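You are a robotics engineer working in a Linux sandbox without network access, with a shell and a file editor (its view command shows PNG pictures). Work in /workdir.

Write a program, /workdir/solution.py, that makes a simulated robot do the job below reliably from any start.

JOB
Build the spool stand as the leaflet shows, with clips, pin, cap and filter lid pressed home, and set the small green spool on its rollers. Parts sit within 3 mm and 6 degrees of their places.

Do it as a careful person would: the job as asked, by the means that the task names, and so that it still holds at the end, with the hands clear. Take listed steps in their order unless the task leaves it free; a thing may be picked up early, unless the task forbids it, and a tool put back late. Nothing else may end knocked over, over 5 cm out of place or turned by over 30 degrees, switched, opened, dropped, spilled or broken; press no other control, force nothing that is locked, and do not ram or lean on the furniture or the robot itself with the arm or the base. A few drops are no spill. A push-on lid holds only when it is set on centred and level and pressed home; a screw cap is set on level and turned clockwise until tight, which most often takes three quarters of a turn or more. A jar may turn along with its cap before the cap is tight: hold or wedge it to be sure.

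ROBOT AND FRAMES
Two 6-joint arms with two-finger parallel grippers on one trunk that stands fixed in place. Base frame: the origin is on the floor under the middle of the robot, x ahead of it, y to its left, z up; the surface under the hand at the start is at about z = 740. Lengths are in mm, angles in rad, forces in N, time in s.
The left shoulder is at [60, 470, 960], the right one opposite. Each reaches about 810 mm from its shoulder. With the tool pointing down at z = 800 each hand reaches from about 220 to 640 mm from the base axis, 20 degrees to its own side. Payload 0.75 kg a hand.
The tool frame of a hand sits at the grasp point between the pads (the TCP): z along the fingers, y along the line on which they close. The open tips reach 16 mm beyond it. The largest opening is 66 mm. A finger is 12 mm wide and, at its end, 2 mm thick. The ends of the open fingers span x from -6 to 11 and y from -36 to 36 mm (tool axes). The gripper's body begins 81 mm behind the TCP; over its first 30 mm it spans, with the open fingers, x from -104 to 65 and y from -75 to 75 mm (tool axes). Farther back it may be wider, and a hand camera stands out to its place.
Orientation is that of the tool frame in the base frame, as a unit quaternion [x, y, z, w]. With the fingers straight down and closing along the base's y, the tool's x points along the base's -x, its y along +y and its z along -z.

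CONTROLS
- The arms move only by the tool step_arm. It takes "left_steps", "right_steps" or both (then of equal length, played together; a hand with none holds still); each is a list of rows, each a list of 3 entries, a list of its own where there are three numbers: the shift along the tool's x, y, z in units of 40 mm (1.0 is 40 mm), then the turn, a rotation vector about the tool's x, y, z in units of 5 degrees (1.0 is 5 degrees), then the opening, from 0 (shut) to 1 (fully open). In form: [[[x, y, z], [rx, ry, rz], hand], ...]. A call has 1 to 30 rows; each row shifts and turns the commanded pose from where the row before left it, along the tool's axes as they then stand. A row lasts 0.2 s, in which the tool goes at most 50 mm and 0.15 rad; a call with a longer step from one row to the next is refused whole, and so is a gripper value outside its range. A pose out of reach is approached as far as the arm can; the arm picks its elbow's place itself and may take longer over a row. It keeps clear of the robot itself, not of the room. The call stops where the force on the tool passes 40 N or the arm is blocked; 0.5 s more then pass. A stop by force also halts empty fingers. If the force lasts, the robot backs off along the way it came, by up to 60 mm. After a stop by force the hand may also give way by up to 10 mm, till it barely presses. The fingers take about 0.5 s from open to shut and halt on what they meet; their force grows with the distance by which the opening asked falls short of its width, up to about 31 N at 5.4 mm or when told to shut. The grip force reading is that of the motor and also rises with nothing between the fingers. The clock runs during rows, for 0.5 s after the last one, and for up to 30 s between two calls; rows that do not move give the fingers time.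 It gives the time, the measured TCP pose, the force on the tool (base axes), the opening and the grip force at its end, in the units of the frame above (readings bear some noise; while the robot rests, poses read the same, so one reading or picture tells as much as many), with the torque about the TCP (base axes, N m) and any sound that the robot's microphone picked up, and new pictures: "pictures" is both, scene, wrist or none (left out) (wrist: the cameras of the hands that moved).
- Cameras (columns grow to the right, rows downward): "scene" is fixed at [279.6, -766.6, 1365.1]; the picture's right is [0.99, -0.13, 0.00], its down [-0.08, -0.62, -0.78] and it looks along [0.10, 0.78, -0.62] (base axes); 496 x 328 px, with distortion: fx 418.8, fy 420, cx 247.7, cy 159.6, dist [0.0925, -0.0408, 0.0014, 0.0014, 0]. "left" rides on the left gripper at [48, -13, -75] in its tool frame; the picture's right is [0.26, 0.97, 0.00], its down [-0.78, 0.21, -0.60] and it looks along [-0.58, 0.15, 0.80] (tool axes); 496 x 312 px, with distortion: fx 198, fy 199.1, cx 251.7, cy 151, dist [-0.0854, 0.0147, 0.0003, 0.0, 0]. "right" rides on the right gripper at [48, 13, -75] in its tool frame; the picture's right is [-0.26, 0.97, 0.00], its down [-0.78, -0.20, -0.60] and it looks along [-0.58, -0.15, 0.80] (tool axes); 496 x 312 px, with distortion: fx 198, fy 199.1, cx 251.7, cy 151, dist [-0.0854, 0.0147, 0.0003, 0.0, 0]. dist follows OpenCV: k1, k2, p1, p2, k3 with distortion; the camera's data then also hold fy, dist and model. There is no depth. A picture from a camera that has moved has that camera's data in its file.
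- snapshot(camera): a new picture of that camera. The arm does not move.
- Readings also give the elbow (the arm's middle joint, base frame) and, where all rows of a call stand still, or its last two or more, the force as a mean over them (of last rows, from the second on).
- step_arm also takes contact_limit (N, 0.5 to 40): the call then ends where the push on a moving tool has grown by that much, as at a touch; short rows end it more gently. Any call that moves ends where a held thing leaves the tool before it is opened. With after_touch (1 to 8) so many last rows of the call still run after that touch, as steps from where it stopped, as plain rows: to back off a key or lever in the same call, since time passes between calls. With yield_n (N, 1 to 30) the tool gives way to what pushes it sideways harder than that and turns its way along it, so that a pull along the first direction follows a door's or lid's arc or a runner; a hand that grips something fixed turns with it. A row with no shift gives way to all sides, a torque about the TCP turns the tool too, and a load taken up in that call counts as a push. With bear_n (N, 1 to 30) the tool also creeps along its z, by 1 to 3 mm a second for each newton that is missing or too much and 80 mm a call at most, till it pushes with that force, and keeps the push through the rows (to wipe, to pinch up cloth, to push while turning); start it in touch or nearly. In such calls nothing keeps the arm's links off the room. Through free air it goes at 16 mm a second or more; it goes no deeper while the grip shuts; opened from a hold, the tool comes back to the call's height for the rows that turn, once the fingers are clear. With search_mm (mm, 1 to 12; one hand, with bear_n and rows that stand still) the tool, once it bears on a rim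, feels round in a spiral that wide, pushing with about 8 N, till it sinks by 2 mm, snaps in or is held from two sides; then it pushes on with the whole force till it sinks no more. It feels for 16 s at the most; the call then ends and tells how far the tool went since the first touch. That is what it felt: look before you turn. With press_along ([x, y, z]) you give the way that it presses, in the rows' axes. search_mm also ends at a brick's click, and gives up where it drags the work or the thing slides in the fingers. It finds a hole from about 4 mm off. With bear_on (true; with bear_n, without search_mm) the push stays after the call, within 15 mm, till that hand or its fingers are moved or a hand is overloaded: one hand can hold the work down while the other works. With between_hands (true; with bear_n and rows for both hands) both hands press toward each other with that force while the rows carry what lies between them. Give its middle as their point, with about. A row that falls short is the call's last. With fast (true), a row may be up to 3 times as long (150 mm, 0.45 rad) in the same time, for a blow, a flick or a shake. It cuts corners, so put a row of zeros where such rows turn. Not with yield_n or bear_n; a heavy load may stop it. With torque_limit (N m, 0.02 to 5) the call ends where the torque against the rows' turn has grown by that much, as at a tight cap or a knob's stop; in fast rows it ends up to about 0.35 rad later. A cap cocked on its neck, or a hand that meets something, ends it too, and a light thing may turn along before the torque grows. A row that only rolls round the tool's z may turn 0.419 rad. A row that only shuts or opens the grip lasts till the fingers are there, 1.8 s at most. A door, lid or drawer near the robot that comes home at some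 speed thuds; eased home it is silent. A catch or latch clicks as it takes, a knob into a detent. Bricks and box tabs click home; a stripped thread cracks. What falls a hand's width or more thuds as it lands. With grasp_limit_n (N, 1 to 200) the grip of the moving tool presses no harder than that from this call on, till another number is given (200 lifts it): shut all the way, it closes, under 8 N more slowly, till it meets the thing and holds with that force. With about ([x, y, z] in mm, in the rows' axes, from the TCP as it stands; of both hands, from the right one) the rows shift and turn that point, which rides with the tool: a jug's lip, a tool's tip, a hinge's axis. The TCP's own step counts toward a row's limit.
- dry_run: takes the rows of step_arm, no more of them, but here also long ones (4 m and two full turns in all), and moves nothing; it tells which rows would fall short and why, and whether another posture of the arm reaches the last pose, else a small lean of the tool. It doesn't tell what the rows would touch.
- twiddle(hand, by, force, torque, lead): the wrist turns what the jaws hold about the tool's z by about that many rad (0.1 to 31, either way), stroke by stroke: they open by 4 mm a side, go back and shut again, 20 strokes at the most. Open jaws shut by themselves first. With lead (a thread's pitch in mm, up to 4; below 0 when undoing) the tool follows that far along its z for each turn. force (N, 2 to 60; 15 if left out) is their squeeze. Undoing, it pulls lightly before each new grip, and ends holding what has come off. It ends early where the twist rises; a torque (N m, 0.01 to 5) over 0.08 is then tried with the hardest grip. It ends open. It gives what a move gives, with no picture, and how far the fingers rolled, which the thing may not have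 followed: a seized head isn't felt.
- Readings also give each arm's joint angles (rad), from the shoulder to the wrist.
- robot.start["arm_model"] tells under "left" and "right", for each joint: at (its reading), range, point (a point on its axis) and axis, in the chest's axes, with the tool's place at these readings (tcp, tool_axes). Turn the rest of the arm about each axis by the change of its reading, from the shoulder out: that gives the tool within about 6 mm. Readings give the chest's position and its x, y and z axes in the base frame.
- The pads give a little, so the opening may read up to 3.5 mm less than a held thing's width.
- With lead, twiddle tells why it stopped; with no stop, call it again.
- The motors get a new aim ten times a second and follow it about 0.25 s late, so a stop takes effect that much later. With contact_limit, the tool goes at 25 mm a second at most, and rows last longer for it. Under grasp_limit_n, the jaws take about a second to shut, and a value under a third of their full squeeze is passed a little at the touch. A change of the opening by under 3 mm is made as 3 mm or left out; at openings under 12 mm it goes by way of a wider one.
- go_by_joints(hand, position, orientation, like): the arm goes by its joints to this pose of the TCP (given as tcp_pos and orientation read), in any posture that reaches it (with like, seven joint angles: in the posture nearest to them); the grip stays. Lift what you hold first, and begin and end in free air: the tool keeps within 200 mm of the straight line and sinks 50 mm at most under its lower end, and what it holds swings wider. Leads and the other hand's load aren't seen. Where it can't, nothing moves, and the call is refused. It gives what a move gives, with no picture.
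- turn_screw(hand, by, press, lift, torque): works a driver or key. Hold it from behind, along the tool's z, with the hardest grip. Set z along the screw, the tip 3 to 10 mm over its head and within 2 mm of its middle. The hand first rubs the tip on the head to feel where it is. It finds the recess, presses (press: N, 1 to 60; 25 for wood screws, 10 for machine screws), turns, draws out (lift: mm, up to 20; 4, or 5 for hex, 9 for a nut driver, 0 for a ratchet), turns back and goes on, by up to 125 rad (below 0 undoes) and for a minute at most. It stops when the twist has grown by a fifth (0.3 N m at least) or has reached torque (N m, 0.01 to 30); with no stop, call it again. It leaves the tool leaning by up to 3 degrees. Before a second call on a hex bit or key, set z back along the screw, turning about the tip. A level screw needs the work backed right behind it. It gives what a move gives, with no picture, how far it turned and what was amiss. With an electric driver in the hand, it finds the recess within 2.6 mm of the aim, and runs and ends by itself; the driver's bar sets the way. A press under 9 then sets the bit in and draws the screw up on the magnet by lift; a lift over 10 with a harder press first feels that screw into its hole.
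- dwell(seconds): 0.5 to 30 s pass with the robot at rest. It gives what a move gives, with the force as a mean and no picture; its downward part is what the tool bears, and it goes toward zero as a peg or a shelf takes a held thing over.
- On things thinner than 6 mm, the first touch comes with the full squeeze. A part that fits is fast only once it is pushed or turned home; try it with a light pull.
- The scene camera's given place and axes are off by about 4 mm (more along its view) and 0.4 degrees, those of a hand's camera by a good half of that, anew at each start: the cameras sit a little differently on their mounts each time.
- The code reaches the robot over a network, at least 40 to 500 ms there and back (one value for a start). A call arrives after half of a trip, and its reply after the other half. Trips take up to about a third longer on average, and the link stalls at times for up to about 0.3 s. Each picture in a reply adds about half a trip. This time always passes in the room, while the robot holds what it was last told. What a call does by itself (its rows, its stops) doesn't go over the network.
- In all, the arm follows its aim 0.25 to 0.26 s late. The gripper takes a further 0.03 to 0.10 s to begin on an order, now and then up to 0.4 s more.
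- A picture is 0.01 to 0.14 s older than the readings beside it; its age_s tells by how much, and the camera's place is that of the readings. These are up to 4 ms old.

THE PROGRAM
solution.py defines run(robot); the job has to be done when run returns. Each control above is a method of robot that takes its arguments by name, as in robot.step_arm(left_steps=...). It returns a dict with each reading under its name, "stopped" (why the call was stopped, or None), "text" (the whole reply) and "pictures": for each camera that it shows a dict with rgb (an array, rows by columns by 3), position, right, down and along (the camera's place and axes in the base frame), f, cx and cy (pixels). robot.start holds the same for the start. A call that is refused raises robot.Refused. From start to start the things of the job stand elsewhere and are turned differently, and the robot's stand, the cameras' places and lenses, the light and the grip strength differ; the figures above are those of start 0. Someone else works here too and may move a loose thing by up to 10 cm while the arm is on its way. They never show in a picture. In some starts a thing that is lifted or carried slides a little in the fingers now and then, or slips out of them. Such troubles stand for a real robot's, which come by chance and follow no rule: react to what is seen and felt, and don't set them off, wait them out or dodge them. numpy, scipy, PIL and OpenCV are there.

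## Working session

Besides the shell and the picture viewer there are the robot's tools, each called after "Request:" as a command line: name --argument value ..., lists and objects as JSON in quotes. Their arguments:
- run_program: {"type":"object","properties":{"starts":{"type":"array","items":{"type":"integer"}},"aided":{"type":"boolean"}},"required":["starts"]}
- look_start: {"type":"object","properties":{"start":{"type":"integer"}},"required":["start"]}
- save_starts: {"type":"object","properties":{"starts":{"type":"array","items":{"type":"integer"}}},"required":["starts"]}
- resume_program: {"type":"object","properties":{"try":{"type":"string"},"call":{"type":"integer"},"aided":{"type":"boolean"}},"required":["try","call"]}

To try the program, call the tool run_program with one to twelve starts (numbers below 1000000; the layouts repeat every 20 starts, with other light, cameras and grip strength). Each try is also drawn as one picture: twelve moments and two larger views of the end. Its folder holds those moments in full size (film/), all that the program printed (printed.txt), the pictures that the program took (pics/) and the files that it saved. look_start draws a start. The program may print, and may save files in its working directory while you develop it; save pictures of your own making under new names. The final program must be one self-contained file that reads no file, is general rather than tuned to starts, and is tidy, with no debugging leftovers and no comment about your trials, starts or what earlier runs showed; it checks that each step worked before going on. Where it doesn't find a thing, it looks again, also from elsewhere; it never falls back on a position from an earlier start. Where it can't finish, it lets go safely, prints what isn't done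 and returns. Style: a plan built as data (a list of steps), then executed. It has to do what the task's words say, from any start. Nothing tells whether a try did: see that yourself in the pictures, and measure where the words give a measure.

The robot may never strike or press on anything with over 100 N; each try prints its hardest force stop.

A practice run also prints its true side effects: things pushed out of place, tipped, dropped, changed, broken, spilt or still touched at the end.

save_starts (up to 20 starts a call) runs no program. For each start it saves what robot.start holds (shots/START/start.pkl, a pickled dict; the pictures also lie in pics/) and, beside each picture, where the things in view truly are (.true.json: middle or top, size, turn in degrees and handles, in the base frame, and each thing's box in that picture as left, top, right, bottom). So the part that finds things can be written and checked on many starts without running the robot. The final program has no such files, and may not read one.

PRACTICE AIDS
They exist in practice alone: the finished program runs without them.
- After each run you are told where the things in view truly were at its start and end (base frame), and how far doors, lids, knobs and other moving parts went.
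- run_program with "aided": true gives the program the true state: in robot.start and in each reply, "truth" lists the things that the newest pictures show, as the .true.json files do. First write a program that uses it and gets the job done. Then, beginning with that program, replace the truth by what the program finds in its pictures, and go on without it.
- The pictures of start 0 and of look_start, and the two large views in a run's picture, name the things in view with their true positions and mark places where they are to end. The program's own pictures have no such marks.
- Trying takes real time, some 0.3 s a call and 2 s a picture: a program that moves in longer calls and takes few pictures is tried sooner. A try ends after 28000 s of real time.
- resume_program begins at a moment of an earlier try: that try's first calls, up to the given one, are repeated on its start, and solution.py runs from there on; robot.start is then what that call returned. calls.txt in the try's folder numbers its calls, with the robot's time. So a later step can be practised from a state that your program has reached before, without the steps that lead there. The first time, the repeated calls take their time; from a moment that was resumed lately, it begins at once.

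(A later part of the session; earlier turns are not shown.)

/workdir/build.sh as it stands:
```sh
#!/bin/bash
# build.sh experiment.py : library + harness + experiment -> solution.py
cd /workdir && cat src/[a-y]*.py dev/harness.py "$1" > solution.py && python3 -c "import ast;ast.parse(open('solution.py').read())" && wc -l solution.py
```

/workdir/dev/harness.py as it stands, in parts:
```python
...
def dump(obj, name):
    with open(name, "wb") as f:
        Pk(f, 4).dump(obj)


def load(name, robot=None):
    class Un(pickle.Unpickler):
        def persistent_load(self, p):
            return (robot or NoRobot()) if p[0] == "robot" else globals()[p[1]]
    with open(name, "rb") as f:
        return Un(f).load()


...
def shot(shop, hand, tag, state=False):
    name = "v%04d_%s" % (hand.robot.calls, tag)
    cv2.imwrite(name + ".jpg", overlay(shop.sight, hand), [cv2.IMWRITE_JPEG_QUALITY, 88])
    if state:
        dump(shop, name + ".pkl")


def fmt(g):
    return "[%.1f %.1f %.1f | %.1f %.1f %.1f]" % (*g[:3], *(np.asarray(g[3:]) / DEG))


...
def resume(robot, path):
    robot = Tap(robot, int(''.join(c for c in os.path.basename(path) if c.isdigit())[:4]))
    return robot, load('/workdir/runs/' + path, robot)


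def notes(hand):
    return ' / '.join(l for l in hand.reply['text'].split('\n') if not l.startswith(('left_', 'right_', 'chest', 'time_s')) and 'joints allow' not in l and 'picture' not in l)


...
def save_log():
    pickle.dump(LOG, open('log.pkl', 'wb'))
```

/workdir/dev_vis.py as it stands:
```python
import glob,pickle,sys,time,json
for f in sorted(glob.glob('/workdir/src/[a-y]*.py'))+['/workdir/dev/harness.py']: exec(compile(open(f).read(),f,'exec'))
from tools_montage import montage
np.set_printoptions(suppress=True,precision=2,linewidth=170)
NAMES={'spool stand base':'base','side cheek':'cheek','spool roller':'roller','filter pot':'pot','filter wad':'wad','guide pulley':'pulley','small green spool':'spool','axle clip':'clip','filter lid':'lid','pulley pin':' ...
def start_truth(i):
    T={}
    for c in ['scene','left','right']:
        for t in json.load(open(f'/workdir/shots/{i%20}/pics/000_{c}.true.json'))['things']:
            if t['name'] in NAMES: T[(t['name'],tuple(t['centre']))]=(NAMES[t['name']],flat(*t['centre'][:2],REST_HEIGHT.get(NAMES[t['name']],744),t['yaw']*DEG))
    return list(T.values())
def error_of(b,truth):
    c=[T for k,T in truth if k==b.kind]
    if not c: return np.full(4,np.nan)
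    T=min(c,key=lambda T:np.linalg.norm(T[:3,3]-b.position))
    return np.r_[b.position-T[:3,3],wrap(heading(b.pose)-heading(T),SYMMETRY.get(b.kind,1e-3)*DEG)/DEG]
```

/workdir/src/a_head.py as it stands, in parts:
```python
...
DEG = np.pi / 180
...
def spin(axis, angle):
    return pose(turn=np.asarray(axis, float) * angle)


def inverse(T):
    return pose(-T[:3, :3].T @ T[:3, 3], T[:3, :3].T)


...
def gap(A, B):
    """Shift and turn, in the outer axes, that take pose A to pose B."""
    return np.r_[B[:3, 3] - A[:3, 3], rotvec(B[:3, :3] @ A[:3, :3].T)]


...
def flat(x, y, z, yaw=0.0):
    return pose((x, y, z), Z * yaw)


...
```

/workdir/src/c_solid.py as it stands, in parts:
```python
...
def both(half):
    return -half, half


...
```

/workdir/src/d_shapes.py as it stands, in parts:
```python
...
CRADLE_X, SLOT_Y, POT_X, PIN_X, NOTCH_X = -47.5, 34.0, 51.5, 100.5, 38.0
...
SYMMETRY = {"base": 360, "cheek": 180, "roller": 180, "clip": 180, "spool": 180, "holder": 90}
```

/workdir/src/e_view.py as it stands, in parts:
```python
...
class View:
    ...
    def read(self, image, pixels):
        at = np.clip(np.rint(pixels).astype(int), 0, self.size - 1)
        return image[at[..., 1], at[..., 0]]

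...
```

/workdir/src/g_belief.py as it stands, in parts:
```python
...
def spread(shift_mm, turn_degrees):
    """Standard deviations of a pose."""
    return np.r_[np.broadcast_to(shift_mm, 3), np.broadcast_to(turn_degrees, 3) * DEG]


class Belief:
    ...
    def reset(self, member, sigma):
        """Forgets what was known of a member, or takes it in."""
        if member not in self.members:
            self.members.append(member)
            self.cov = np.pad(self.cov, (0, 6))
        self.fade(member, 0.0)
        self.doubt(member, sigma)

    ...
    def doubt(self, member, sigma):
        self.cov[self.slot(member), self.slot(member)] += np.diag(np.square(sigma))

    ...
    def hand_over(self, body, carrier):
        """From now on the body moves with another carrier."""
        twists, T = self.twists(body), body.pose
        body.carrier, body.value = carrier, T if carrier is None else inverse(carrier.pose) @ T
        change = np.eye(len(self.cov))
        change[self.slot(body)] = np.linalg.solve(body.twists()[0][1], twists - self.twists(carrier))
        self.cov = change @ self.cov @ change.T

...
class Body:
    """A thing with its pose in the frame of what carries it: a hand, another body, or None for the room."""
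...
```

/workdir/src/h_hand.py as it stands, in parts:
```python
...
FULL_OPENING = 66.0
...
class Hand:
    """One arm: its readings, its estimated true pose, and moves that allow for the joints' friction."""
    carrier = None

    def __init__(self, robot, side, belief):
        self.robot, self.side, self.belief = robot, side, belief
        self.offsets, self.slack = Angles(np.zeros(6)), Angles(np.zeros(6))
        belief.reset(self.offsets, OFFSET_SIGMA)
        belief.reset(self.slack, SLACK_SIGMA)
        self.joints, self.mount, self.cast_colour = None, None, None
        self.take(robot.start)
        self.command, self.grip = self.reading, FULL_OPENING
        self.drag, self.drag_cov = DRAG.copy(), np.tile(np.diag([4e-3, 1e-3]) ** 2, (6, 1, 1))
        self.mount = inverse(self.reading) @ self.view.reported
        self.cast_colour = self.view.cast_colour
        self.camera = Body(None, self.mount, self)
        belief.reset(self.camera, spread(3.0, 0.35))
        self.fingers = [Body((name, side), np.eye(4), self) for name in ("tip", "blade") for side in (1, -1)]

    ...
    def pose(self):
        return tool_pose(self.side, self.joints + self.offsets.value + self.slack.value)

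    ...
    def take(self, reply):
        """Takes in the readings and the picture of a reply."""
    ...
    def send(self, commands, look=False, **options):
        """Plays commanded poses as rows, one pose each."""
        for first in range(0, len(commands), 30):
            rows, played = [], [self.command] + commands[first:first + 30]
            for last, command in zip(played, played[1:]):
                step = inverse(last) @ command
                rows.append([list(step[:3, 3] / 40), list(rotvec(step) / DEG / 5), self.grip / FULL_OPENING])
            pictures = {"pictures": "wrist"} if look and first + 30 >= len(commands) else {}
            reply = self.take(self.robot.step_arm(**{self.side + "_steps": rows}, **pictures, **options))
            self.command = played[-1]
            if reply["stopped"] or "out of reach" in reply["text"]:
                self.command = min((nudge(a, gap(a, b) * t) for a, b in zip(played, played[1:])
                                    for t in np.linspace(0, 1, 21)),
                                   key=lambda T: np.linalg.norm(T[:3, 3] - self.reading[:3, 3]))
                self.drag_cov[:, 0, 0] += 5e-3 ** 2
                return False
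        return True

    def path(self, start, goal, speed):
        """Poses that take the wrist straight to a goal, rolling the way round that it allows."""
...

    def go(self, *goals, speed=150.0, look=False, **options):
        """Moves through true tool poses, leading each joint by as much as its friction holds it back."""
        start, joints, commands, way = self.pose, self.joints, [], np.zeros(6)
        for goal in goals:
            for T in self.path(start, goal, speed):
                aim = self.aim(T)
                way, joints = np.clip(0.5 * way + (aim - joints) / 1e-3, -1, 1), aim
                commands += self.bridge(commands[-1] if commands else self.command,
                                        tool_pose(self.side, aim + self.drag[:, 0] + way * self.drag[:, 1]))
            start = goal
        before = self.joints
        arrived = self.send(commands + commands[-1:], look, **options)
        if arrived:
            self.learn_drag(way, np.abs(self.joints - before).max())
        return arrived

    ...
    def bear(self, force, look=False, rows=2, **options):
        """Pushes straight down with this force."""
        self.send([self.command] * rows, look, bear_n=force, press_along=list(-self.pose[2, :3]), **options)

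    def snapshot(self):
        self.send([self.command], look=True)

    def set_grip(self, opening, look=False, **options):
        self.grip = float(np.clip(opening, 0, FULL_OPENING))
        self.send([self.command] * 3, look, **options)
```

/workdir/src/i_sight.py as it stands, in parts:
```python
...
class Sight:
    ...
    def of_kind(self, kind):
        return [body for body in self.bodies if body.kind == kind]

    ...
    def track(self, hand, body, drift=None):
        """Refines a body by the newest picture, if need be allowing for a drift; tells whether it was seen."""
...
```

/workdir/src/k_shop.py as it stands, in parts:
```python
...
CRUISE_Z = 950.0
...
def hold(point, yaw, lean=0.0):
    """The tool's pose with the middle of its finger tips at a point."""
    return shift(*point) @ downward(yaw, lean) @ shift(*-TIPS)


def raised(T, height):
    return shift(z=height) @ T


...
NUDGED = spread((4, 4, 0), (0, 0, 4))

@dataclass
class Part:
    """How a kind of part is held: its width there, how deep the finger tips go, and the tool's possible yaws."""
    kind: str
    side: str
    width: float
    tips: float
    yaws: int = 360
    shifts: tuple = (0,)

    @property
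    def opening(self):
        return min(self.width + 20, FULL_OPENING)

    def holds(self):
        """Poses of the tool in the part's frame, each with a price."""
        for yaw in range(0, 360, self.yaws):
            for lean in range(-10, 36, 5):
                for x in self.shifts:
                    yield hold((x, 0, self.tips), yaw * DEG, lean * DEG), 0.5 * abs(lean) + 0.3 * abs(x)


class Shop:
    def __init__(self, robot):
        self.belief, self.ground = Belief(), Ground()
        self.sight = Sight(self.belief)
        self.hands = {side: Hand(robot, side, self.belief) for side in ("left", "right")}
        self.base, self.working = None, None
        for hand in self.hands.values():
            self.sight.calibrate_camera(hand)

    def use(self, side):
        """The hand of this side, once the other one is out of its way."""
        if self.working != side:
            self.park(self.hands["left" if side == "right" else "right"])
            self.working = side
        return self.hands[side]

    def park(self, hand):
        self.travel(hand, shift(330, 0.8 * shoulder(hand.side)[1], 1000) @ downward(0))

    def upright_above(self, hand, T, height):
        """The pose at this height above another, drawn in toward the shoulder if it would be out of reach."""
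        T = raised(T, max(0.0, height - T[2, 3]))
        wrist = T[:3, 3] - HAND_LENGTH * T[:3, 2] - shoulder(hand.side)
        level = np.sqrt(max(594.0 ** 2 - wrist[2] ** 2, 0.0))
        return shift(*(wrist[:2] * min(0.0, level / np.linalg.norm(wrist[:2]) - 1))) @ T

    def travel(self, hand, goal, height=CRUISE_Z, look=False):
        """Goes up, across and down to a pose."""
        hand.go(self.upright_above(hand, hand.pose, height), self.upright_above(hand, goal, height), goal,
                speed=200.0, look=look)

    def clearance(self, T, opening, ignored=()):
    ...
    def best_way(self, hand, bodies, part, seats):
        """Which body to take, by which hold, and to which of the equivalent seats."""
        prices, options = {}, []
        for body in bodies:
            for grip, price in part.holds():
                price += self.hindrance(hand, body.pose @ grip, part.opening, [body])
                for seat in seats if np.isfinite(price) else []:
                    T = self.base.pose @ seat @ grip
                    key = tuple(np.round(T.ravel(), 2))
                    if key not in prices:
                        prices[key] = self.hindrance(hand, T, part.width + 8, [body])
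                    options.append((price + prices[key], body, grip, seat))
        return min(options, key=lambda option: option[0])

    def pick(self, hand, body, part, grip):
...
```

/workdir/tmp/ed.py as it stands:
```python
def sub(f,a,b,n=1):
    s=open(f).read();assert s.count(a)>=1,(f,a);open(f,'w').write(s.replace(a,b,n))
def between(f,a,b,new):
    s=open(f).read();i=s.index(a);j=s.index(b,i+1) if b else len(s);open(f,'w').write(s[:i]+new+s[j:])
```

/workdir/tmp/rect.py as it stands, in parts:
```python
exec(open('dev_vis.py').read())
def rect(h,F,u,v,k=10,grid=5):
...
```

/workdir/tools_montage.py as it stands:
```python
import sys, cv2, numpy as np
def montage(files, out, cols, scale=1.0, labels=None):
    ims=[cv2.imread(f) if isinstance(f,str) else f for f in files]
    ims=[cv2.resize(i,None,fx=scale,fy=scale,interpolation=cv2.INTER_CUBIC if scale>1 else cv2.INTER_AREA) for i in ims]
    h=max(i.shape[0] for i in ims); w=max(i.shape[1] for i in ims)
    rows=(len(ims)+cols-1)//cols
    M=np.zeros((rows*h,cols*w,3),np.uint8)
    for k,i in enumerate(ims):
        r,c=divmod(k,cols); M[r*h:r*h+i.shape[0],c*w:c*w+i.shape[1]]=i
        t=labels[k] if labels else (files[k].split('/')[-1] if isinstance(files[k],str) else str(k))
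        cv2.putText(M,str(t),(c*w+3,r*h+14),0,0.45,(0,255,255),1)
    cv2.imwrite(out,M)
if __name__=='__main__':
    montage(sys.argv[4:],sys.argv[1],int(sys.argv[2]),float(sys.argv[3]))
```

View /workdir/tmp/a.png

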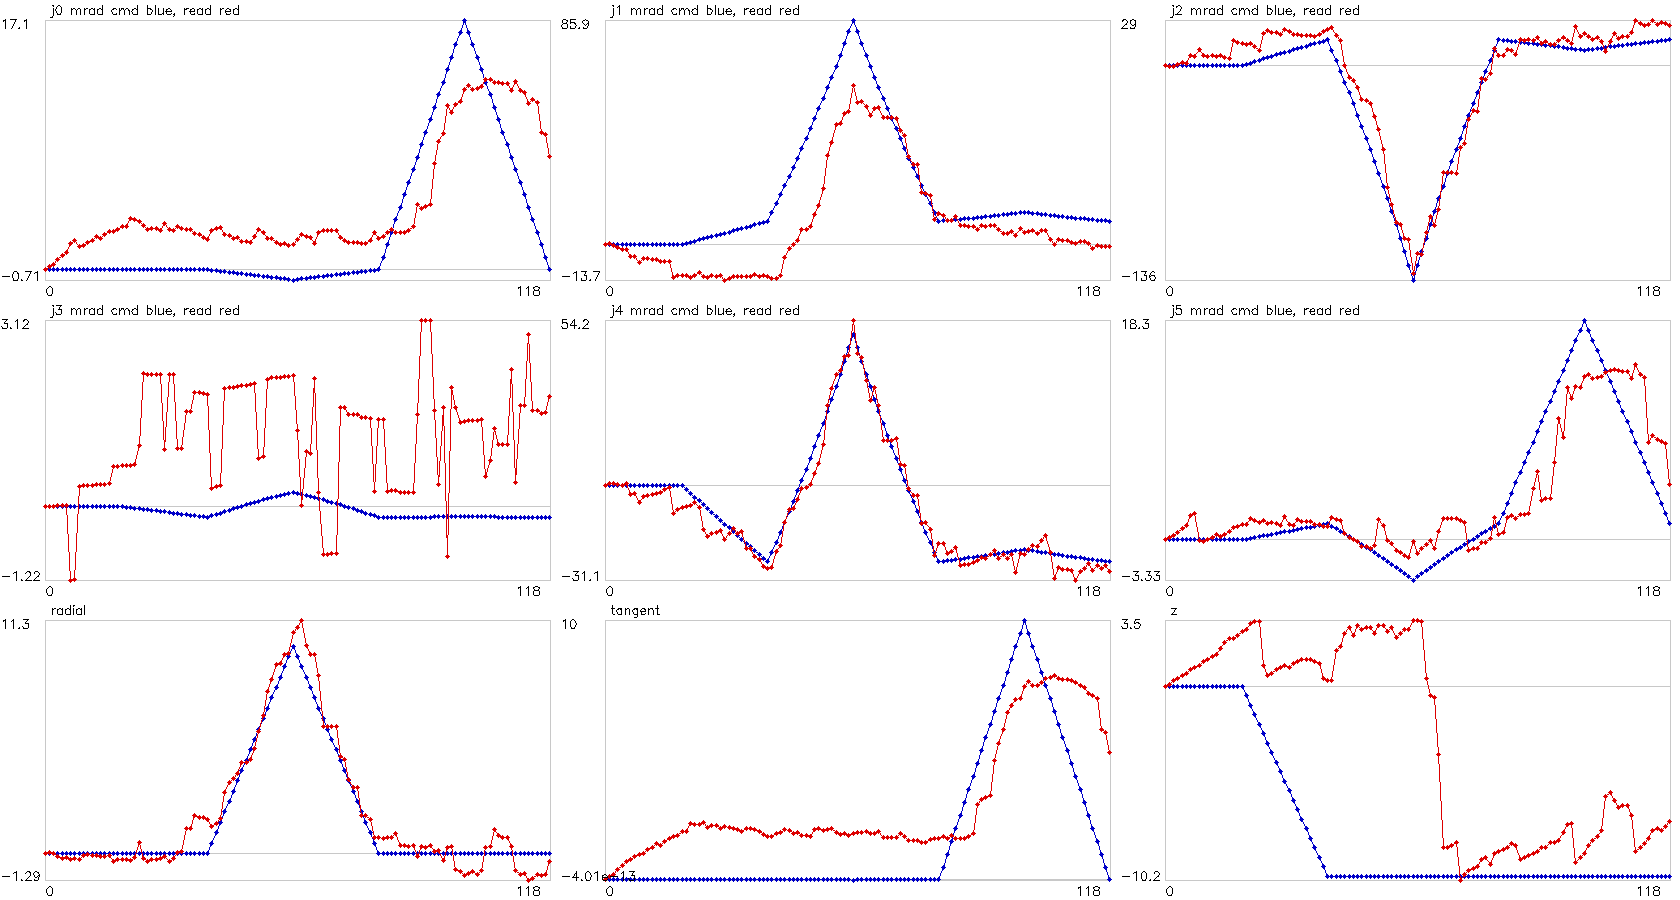

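```bash
cd /workdir && python3 - <<'E'
exec(open('/workdir/tmp/ed.py').read())
sub('src/h_hand.py','''    def go(self, *goals, speed=150.0, look=False, **options):''','''    def go(self, *goals, speed=150.0, look=False, free=True, **options):''')
sub('src/h_hand.py','''        if arrived:
            self.learn''','''        if arrived and free:
            self.learn''')
sub('src/h_hand.py','''press_along=list(-self.pose[2, :3]), **options)
''','''press_along=list(-self.pose[2, :3]), **options)
        self.command, self.adrift = self.reading, True

    def resync(self):
        """In free air: makes the robot's commanded pose a known one again."""
        if self.adrift:
            self.take(self.robot.go_by_joints(hand=self.side, position=list(self.command[:3, 3]),
                                              orientation=list(Rotation.from_matrix(self.command[:3, :3]).as_quat())))
            self.adrift = False
''')
sub('src/h_hand.py','''        self.command, self.grip = self.reading, FULL_OPENING
''','''        self.command, self.grip, self.adrift = self.reading, FULL_OPENING, True
''')
sub('src/h_hand.py','''                self.drag_cov[:, 0, 0] += 5e-3 ** 2
''','''                self.drag_cov[:, 0, 0] += 5e-3 ** 2
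                self.adrift = True
''')
sub('src/h_hand.py','''    carrier = None
''','''    carrier = None
    adrift = False
''')
sub('src/k_shop.py','''        hand.go(self.upright_above(hand, hand.pose, height), self.upright_above(hand, goal, height), goal,
                speed=200.0, look=look)
''','''        ways = [self.upright_above(hand, hand.pose, height), self.upright_above(hand, goal, height), goal]
        if hand.adrift:
            hand.go(ways.pop(0), speed=200.0, free=False)
            hand.resync()
        hand.go(*ways, speed=200.0, look=look)
''')
between('src/k_shop.py','''@dataclass
class Part:''','class Shop:','''@dataclass
class Part:
    """How a kind of part is held: its width there, how deep the finger tips go, and the tool's possible yaws."""
    kind: str
    side: str
    width: float
    tips: float
    yaws: tuple = range(0, 360, 20)
    shifts: tuple = (0,)
    rolls: tuple = (0,)

    @property
    def opening(self):
        return min(self.width + 22, FULL_OPENING)

    def holds(self):
        """Poses of the tool in the part's frame, each with a price."""
        for yaw in self.yaws:
            for lean in range(-10, 41, 5):
                for x in self.shifts:
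                    yield hold((x, 0, self.tips), yaw * DEG, lean * DEG), 0.5 * abs(lean) + 0.3 * abs(x)

    def seats(self, place):
        """The equivalent poses of the part in its place on the base, each with a price."""
        return [(flat(*place, yaw * DEG) @ spin(Y, roll * DEG), 0.4 * abs(roll))
                for yaw in range(0, 360, SYMMETRY.get(self.kind, 20)) for roll in self.rolls]


CHEEK = Part("cheek", "left", 7.6, 33, (0, 180), (0, -12, 12))
ROLLER = Part("roller", "left", 22, -6, (90, 270), rolls=range(-30, 31, 5))
CLIP = Part("clip", "right", 14, 13.5, (0, 180))
POT = Part("pot", "right", 30, 20)
WAD = Part("wad", "right", 22, 21)
LID = Part("lid", "right", 36, 5)
PIN = Part("pin", "right", 8, 23)
PULLEY = Part("pulley", "right", 32, 2.5)
CAP = Part("cap", "right", 16, 4.5)
SPOOL = Part("spool", "left", 45, 45, (0, 180))


@dataclass
class Step:
    name: str
    part: Part
    place: tuple
    depth: float
    press: float = 0.0


PLAN = [
    *[Step("cheek", CHEEK, (CRADLE_X, y, -14), 14) for y in both(SLOT_Y)],
    *[Step("roller", ROLLER, (CRADLE_X + x, 0, 20.7), 21.3) for x in both(NOTCH_X)],
    *[Step("clip", CLIP, (CRADLE_X + x, y, 26), 12, 26) for x in both(NOTCH_X) for y in both(SLOT_Y)],
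    Step("pot", POT, (POT_X, 0, -14), 14),
    Step("wad", WAD, (POT_X, 0, 2), 18),
    Step("lid", LID, (POT_X, 0, 14), 6, 26),
    Step("pin", PIN, (PIN_X, 0, -14), 14, 26),
    Step("pulley", PULLEY, (PIN_X, 0, 0), 26),
    Step("cap", CAP, (PIN_X, 0, 16), 10, 26),
    Step("spool", SPOOL, (CRADLE_X, 0, 92.2), 6),
]


''')
sub('src/k_shop.py','''                for seat in seats if''','''                for seat, more in seats if''')
sub('src/k_shop.py','options.append((price + prices[key], body','options.append((price + more + prices[key], body')
E
cat > dev/e7.py <<'E'


def do_step(shop, step):
    S, part = shop.sight, step.part
    h = shop.use(part.side)
    if part is PIN and not S.of_kind('pin'):
        holder = S.of_kind('holder')[0]
        shop.belief.reset(Body('pin', holder.value), spread((3, 3, 0.5), (0.5, 0.5, 1)))
    price, body, grip, seat = shop.best_way(h, [b for b in S.of_kind(part.kind) if b.carrier is None], part, part.seats(step.place))
    print('== %s call %d price %.1f lean %.0f/%.0f' % (step.name, h.robot.calls, price, np.arccos(-grip[2, 2]) / DEG, np.arccos(-(seat @ grip)[2, 2]) / DEG))
    shop.pick(h, body, part, grip)
    goal = lambda z: shop.base.pose @ raised(seat, z) @ inverse(body.value)
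    off = lambda: gap(seat, inverse(shop.base.pose) @ body.pose)
    def see(tag):
        shop.belief.doubt(shop.base, spread((0.2, 0.2, 0), (0, 0, 0.1)))
        shop.belief.doubt(body, spread((0.15, 0.05, 0.15), 0.3))
        a = S.track(h, shop.base, NUDGED); wa = S.worth
        b = S.track(h, body, spread((2, 0.5, 2), (2, 5, 2)))
        print('  %s %d/%.2f %d/%.2f' % (tag, a, wa, b, S.worth), fmt(off()), 'F', h.force, 'in hand', body.value[:3, 3])
        shot(shop, h, step.name + '_' + tag, True)
    shop.travel(h, shop.upright_above(h, goal(0), goal(step.depth + 35)[2, 3]), CRUISE_Z + 90 * (part is SPOOL), look=True)
    see('high')
    for attempt in range(6):
        h.go(goal(step.depth + 6), speed=60, look=attempt % 2 == 0)
        if attempt % 2 == 0:
            see('low')
        h.go(goal(step.depth - 6), speed=30, free=False)
        print('  try', fmt(off()), h.force, notes(h))
        if off()[2] > step.depth - 2.5 and attempt % 2 and part is not CHEEK:
            h.bear(8, search_mm=4)
            print('  search', fmt(off()), h.force, notes(h))
        if off()[2] < step.depth - 2.5:
            break
        h.go(goal(step.depth + 15), speed=60, free=False)
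    h.go(goal(-4 if part is not WAD else 0), speed=30, free=False, look=True)
    see('in')
    if step.press:
        for over in (10, 16, 22, 28):
            h.go(goal(-over), speed=30, free=False)
            print('  press', over, fmt(off()), h.force, notes(h))
        h.go(h.pose, free=False, look=True)
        see('pressed')
    shop.belief.hand_over(body, shop.base)
    shop.belief.doubt(body, spread((0.7, 0.7, 5 if part is WAD else 1), 2))
    h.go(h.pose, free=False)
    h.set_grip(part.width + 12)
    h.go(raised(h.pose, 45), speed=80, look=True)
    see('left')


def run(robot):
    robot, shop = resume(robot, '014_start2/ck038.pkl')
    try:
        for k, step in enumerate(PLAN[:8]):
            do_step(shop, step)
            dump(shop, 'ck%03d.pkl' % robot.calls)
    finally:
        save_log()
    print('done\n' * 30)
E
./build.sh dev/e7.py
```

```text
1587 solution.py
```

Request:
resume_program --try "014_start2" --call 38

```text
start 2: the program ran to its end; ended at 408 s after 136 calls; force stops 1, the hardest at 40 N; side effects: none; picture: runs/019_start2/film.png
truly, at the start (base frame, mm): spool stand base middle [427.0, 53.0, 750.0], turned 108.0 degrees; side cheek middle [290.0, 416.0, 770.0], turned -85.0 degrees; spool roller middle [317.0, 329.0, 758.0], turned -85.0 degrees; side cheek middle [350.0, 421.0, 770.0], turned -85.0 degrees; spool roller middle [322.0, 274.0, 758.0], turned -85.0 degrees; filter pot middle [350.0, -186.0, 761.0], turned -94.0 degrees; filter wad middle [345.0, -256.0, 759.0], turned -94.0 degrees; guide pulley middle [420.0, -261.0, 751.0], turned -94.0 degrees; small green spool middle [439.0, 375.0, 814.0], turned -85.0 degrees; axle clip middle [275.0, -177.0, 756.0], turned -94.0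 degrees; axle clip middle [272.0, -231.0, 756.0], turned -94.0 degrees; axle clip middle [268.0, -286.0, 756.0], turned -94.0 degrees; axle clip middle [265.0, -341.0, 756.0], turned -94.0 degrees; filter lid middle [341.0, -331.0, 752.0], turned -94.0 degrees; pulley pin middle [425.0, -191.0, 764.0], turned -94.0 degrees; pin cap middle [415.0, -336.0, 751.0], turned -94.0 degrees
truly, at the end (base frame, mm): spool stand base middle [364.0, -18.0, 750.0], turned -24.0 degrees; side cheek middle [307.0, -29.0, 772.0], turned -24.0 degrees; spool roller middle [356.0, -13.0, 780.0], turned -24.0 degrees; side cheek middle [335.0, 33.0, 772.0], turned 156.0 degrees; spool roller middle [287.0, 19.0, 780.0], turned 156.0 degrees; filter pot middle [349.0, -187.0, 761.0], turned -94.0 degrees; filter wad middle [345.0, -257.0, 759.0], turned -94.0 degrees; guide pulley middle [419.0, -261.0, 751.0], turned -94.0 degrees; small green spool middle [437.0, 375.0, 814.0], turned -85.0 degrees; axle clip middle [272.0, -13.0, 798.0], turned 156.0 degrees; axle clip middle [300.0, 49.0, 799.0], turned 156.0 degrees; axle clip middle [342.0, -45.0, 798.0], turned 156.0 degrees; axle clip middle [369.0, 17.0, 798.0], turned 155.0 degrees; filter lid middle [340.0, -331.0, 752.0], turned -94.0 degrees; pulley pin middle [424.0, -191.0, 764.0], turned -94.0 degrees; pin cap middle [415.0, -336.0, 751.0], turned -94.0 degrees
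0.68 [-0.5 -1.7 -0.1 | -0.2 -0.0 -0.1]
  settled [-0.7 0.8 0.3 | 0.1 0.1 -0.1]
  shut 13.0 True 0.76 [-0.2 0.3 -0.2 | -0.1 -0.3 -0.4]
  high 1/1.00 1/0.68 [0.6 -2.0 41.3 | -0.2 1.0 -0.0] F [2.1 1.8 3. ] in hand [ 5.2  0.1 29.1]
  low 1/0.90 1/0.77 [-2.3 -0.5 19.8 | -0.1 0.6 0.0] F [2.4 2.1 4.1] in hand [ 5.3 -0.  29.1]
  try [-1.0 0.0 10.0 | 0.2 0.3 0.2] [-0.3  1.3  4.3] stops so far: 1, the hardest at 40 N
  try [-0.3 0.3 7.0 | -0.1 -0.0 -0.0] [-0.6 -1.8  2.6] stops so far: 1, the hardest at 40 N
  in 1/0.85 1/0.63 [-0.4 1.7 1.3 | 0.1 -0.0 -0.3] F [1.2 4.2 7.6] in hand [ 5.3 -0.1 29.1]
  press 10 [-0.1 2.9 0.6 | 0.5 -0.1 -0.1] [ 1.4  3.1 13.6] stops so far: 1, the hardest at 40 N
  press 16 [0.1 3.4 -0.3 | 0.5 -0.1 -0.0] [-2.8 -3.8 20. ] heard: snap / stops so far: 1, the hardest at 40 N
  press 22 [0.4 3.6 -0.4 | 0.9 -0.3 -0.0] [-5.3 -8.  24.9] stops so far: 1, the hardest at 40 N
  press 28 [0.4 4.4 -0.8 | 1.3 -0.2 -0.1] [-3.1 -3.6 32.3] stops so far: 1, the hardest at 40 N
  pressed 1/1.00 1/0.53 [0.2 2.7 -0.5 | 0.5 -0.0 0.0] F [-3.7 -4.4  1.4] in hand [ 5.2 -0.2 29.1]
  left 1/1.00 1/0.87 [0.0 1.8 -0.5 | 0.6 0.8 1.0] F [-1.3  0.2 -5.4] in hand [ -9.5 -32.2  25.5]
== clip call 158 price 19.3 lean 0/0
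  seen True 1.00
  seen True 0.89 [-0.7 0.8 0.6 | 0.0 0.1 -0.7]
  settled [-0.7 0.8 0.6 | 0.0 0.1 -0.7]
  shut 12.8 True 0.71 [-0.4 1.4 0.8 | 0.3 -1.0 0.1]
  high 0/0.71 1/0.68 [3.2 -4.7 40.3 | -0.9 1.1 -0.2] F [-1.9 -3.3  2.3] in hand [ 3.9 -0.1 28. ]
  low 0/0.68 1/0.80 [-2.7 2.7 19.4 | 0.5 0.6 0.0] F [2.8 2.1 4.2] in hand [ 4.  -0.1 28. ]
  try [-0.3 -0.7 3.9 | -0.3 -0.0 0.2] [-2.5 -6.   1.8] stops so far: 1, the hardest at 40 N
  in 0/0.80 1/0.76 [0.1 2.4 0.9 | 0.6 0.1 0.1] F [ 6.6 10.6  8.8] in hand [ 4.1 -0.1 28. ]
  press 10 [0.5 2.7 -0.1 | 0.8 -0.0 0.0] [ 4.8  5.3 13.6] heard: snap / stops so far: 1, the hardest at 40 N
  press 16 [0.5 2.7 -0.1 | 1.1 -0.3 -0.1] [ -8.5 -15.   15.2] stops so far: 1, the hardest at 40 N
  press 22 [0.5 4.2 -0.4 | 1.2 -0.3 0.0] [-12.8 -21.5  20.3] stops so far: 1, the hardest at 40 N
  press 28 [0.6 4.3 -0.5 | 1.4 -0.2 -0.0] [-4.2 -7.1 26.8] stops so far: 1, the hardest at 40 N
  pressed 0/0.76 1/0.81 [0.4 2.8 -0.3 | 1.0 0.1 0.0] F [ -7.4 -13.4   2.8] in hand [ 4.1 -0.  28. ]
  left 1/0.97 1/1.00 [-0.2 0.6 -0.6 | 0.5 1.0 -0.5] F [-0.3 -1.4 -5.4] in hand [-9.7 34.6 25.4]
done
done
done
done
done
done
done
done
done
done
done
done
done
done
done
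done
done
done
done
done
done
done
done
done
done
done
done
done
done
done
```

```bash
cd /workdir && grep -v "^done\|settled\|  seen" runs/019_start2/printed.txt | sed 's/stops so far.*//; s/in hand//' | cut -c1-190 | head -62; ls runs/019_start2 | grep ck
```

```text
== cheek call 39 price 2.8 lean 0/0
  shut 6.3 True 0.87 [0.5 -0.0 -0.0 | -0.3 0.8 -0.2]
  high 1/0.99 1/0.93 [7.0 12.7 43.1 | 2.7 -0.5 1.3] F [ 1.1 -3.5  3.4]  [ 5.3  0.4 48.2]
  low 1/1.00 1/0.73 [0.7 -0.3 22.3 | -0.0 0.0 -0.2] F [ 1.2 -1.4  3.1]  [ 5.4  0.3 48.2]
  try [0.9 0.0 10.6 | -0.2 -0.3 0.0] [ 1.6 -2.5  3.1] 
  in 1/1.00 1/0.91 [0.0 0.2 -1.5 | 0.1 0.2 0.0] F [-7.4 13.6  4.3]  [ 5.5  0.2 48.2]
  left 1/1.00 1/0.92 [0.3 -0.2 -1.3 | -0.0 -0.1 0.2] F [-0.1  0.5 -5.1]  [-47.2 -34.2 -15.3]
== cheek call 51 price 7.9 lean 10/10
  shut 6.7 True 0.93 [-0.8 0.6 0.9 | 0.1 -3.0 -0.2]
  high 1/0.95 1/0.87 [11.7 13.6 53.5 | 4.3 -1.5 1.0] F [ 1.5 -1.9  3. ]  [-0.8  0.  46.8]
  low 0/0.87 1/0.65 [-0.4 -0.0 21.4 | -0.2 -0.2 -0.1] F [ 0.4 -3.1  2.7]  [-0.8 -0.1 47.1]
  try [1.3 -1.3 14.0 | -0.2 -0.1 0.1] [-12.5  18.3   8.5] 
  try [-0.2 -0.4 8.1 | -0.1 0.2 0.2] [ 1.8 -2.9  3.3] 
  in 0/0.65 1/0.87 [0.1 -0.5 1.2 | -0.1 0.1 -0.1] F [-0.2 -0.3 10.4]  [-0.9 -0.  47.4]
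  left 1/0.99 1/0.91 [-1.1 1.0 0.0 | 0.9 0.6 0.1] F [-0.4  2.  -5.1]  [-48.6  35.  -14. ]
== roller call 68 price 2.3 lean 0/0
  shut 20.8 True 0.76 [0.1 0.3 -1.1 | 0.4 -0.6 0.2]
  high 1/1.00 1/0.94 [0.5 3.3 55.9 | 1.2 -0.2 0.5] F [ 1.2 -1.3  2.2]  [ 5.3  0.2 10.4]
  low 1/1.00 1/0.90 [-0.3 2.1 27.9 | -0.2 0.1 -0.0] F [ 0.  -1.3  3.2]  [ 5.3  0.2 10.4]
  try [1.1 -0.3 17.1 | -0.1 -0.0 -0.2] [-5.8 11.   2.7] 
  in 1/1.00 1/0.97 [0.6 -1.7 -1.0 | 0.4 0.0 -0.0] F [ 1.2 -3.2  9.8]  [ 5.1  0.2 10.5]
  left 1/1.00 1/0.96 [0.6 -1.1 -1.1 | 0.2 0.0 -0.1] F [ 0.2  1.2 -4.6]  [-84.9  -1.1  19.6]
== roller call 80 price 5.3 lean 0/0
  shut 20.6 True 0.90 [0.5 -0.1 -0.1 | 0.3 -0.3 -0.3]
  high 1/0.96 1/0.94 [2.7 4.1 52.3 | 1.2 0.2 0.8] F [-0.1  0.8  2.2]  [6.3 0.1 9.4]
  low 1/0.99 1/0.94 [0.9 0.9 28.7 | -0.3 -0.2 0.2] F [ 2.  -1.5  3.1]  [6.3 0.1 9.3]
  try [-0.5 0.6 15.3 | 0.2 0.2 -0.1] [-4.7 10.7  1.9] 
  in 1/1.00 1/0.86 [0.3 0.0 -0.3 | 0.4 0.0 -0.0] F [ 1.7 -2.8  3.9]  [6.2 0.1 9.5]
  left 1/0.96 1/0.94 [0.0 -0.7 -1.0 | -0.1 0.0 -0.1] F [ 0.1 -0.1 -5.4]  [-9.5 -0.7 19.7]
== clip call 94 price 13.7 lean 0/0
  shut 12.8 True 0.68 [-0.3 1.3 0.7 | 0.2 -0.9 0.1]
  high 1/0.95 1/0.59 [-1.7 -1.1 41.8 | -1.1 1.0 0.9] F [1.3 1.1 3. ]  [ 4.1 -0.1 28.4]
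  low 1/0.89 1/0.61 [2.4 1.3 18.5 | 0.4 -0.1 0.1] F [1.8 1.7 2.7]  [ 4.2 -0.1 28.5]
  try [1.3 0.9 12.1 | 0.5 -0.1 -0.0] [-1.1 -5.9  8.5] 
  try [-1.7 1.2 9.8 | 0.6 0.0 0.2] [ 0.2 -0.8  6.2] 
  search [-1.7 2.5 1.0 | 1.1 -0.1 0.4] [-0.7 -0.9 10.4] the right tool went since the first touch: [0.3, 0.2, -0.2]
  in 1/1.00 1/0.63 [-0.2 2.2 0.1 | 0.9 0.5 -0.0] F [-5.8 -8.  20.6]  [ 4.1 -0.1 28.6]
  press 10 [-0.2 3.6 -0.1 | 1.3 0.4 -0.1] [-1.9 -6.1 28.5] 
  press 16 [-0.1 4.6 -0.3 | 1.5 0.3 -0.1] [ -4.9 -13.4  33.8] 
  press 22 [-0.6 4.1 -0.2 | 1.5 0.2 -0.1] [0.3 1.  3.7] 
  press 28 [-0.2 4.7 -0.4 | 1.7 0.2 -0.0] [ -5.8 -14.7  22.9] 
  pressed 1/1.00 1/0.55 [0.1 3.3 -0.1 | 1.4 0.4 0.2] F [ 1.9  7.1 -5.5]  [ 3.9 -0.2 28.5]
  left 1/0.93 1/0.59 [-0.3 1.7 -0.2 | 5.5 1.6 0.3] F [ 0.6  0.5 -5.2]  [-85.8 -32.3  25.8]
== clip call 114 price 19.3 lean 0/0
  shut 12.8 True 0.74 [-0.7 -0.1 1.0 | 0.1 -1.0 1.1]
  high 1/1.00 1/0.59 [2.2 0.3 45.6 | -0.8 0.6 -0.4] F [1.7 3.5 3.7]  [ 5.5 -0.2 27.8]
  low 1/1.00 1/0.63 [-0.3 -0.7 17.3 | -0.1 0.2 -0.2] F [1.7 3.3 2.6]  [ 5.6 -0.2 27.8]
  try [-0.6 -0.3 7.8 | -0.1 0.2 -0.1] [1.7 2.7 3.3] 
  in 1/0.99 1/0.78 [-0.4 1.2 1.1 | 0.2 0.2 -0.1] F [ 0.6 -0.2  7.3]  [ 5.6 -0.2 27.7]
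  press 10 [-0.1 3.5 0.8 | 0.7 0.0 -0.0] [ 2.7  4.3 13.3] 
  press 16 [-0.2 4.5 0.0 | 1.3 0.1 -0.1] [ 1.9  5.2 17.7] 
  press 22 [-0.2 5.0 0.0 | 1.6 0.0 -0.1] [ -8.2 -19.   22.1] 
  press 28 [-0.3 5.3 0.0 | 2.0 0.1 -0.0] [ -7.6 -15.9  25.5] 
  pressed 1/0.99 1/0.81 [-0.7 3.5 0.9 | 2.0 0.3 0.1] F [ 5.  13.   4.6]  [ 5.6 -0.2 27.7]
  left 1/1.00 1/1.00 [-0.8 0.9 0.9 | 2.3 1.4 0.6] F [ 0.5 -1.9 -5.7]  [-86.3  34.9  26.9]
== clip call 135 price 15.3 lean 0/0
  shut 13.0 True 0.76 [-0.2 0.3 -0.2 | -0.1 -0.3 -0.4]
  high 1/1.00 1/0.68 [0.6 -2.0 41.3 | -0.2 1.0 -0.0] F [2.1 1.8 3. ]  [ 5.2  0.1 29.1]
  low 1/0.90 1/0.77 [-2.3 -0.5 19.8 | -0.1 0.6 0.0] F [2.4 2.1 4.1]  [ 5.3 -0.  29.1]
  try [-1.0 0.0 10.0 | 0.2 0.3 0.2] [-0.3  1.3  4.3] 
  try [-0.3 0.3 7.0 | -0.1 -0.0 -0.0] [-0.6 -1.8  2.6] 
  in 1/0.85 1/0.63 [-0.4 1.7 1.3 | 0.1 -0.0 -0.3] F [1.2 4.2 7.6]  [ 5.3 -0.1 29.1]
ck051.pkl
ck068.pkl
ck080.pkl
ck093.pkl
ck114.pkl
ck135.pkl
ck158.pkl
ck174.pkl
```

```bash
cd /workdir && python3 - <<'E'
exec(open('dev_vis.py').read())
import re
d='runs/019_start2/'
for l in pickle.load(open(d+'log.pkl','rb')):
    n=re.sub(r'( / )?stops so far[^/]*','',l['notes'])
    if n.strip(): print(l['call'],n[:170],l['force'])
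fs=[f for f in sorted(glob.glob(d+'v*.jpg'))]
print([os.path.basename(f)[1:-4] for f in fs if 'low' in f or '_in' in f or 'pressed' in f])
E
```

```text
105 the right tool went since the first touch: [0.3, 0.2, -0.2] [-0.65 -0.95 10.43]
106 heard: snap [-5.8 -8.  20.6]
109 / stopped in row 5 (right hand): the force on the tool passed its limit at 40 N (the readings are from after the stop); the commanded pose is now the measured one [0.3 1.  3.7]
152 heard: snap [-2.8 -3.8 20. ]
167 heard: snap [ 4.8  5.3 13.6]
['0046_cheek_low', '0048_cheek_in', '0060_cheek_low', '0065_cheek_in', '0075_roller_low', '0077_roller_in', '0088_roller_low', '0090_roller_in', '0100_clip_low', '0106_clip_in', '0111_clip_pressed', '0125_clip_low', '0127_clip_in', '0132_clip_pressed', '0145_clip_low', '0150_clip_in', '0155_clip_pressed', '0164_clip_low', '0166_clip_in', '0171_clip_pressed']
```

```bash
cd /workdir && python3 - <<'E'
exec(open('dev_vis.py').read())
d='runs/019_start2/'
montage([d+'v%s.jpg'%n for n in ('0060_cheek_low','0075_roller_low','0125_clip_low','0164_clip_low')],'tmp/a.png',2,0.9)
E
```

```text
(no output)
```

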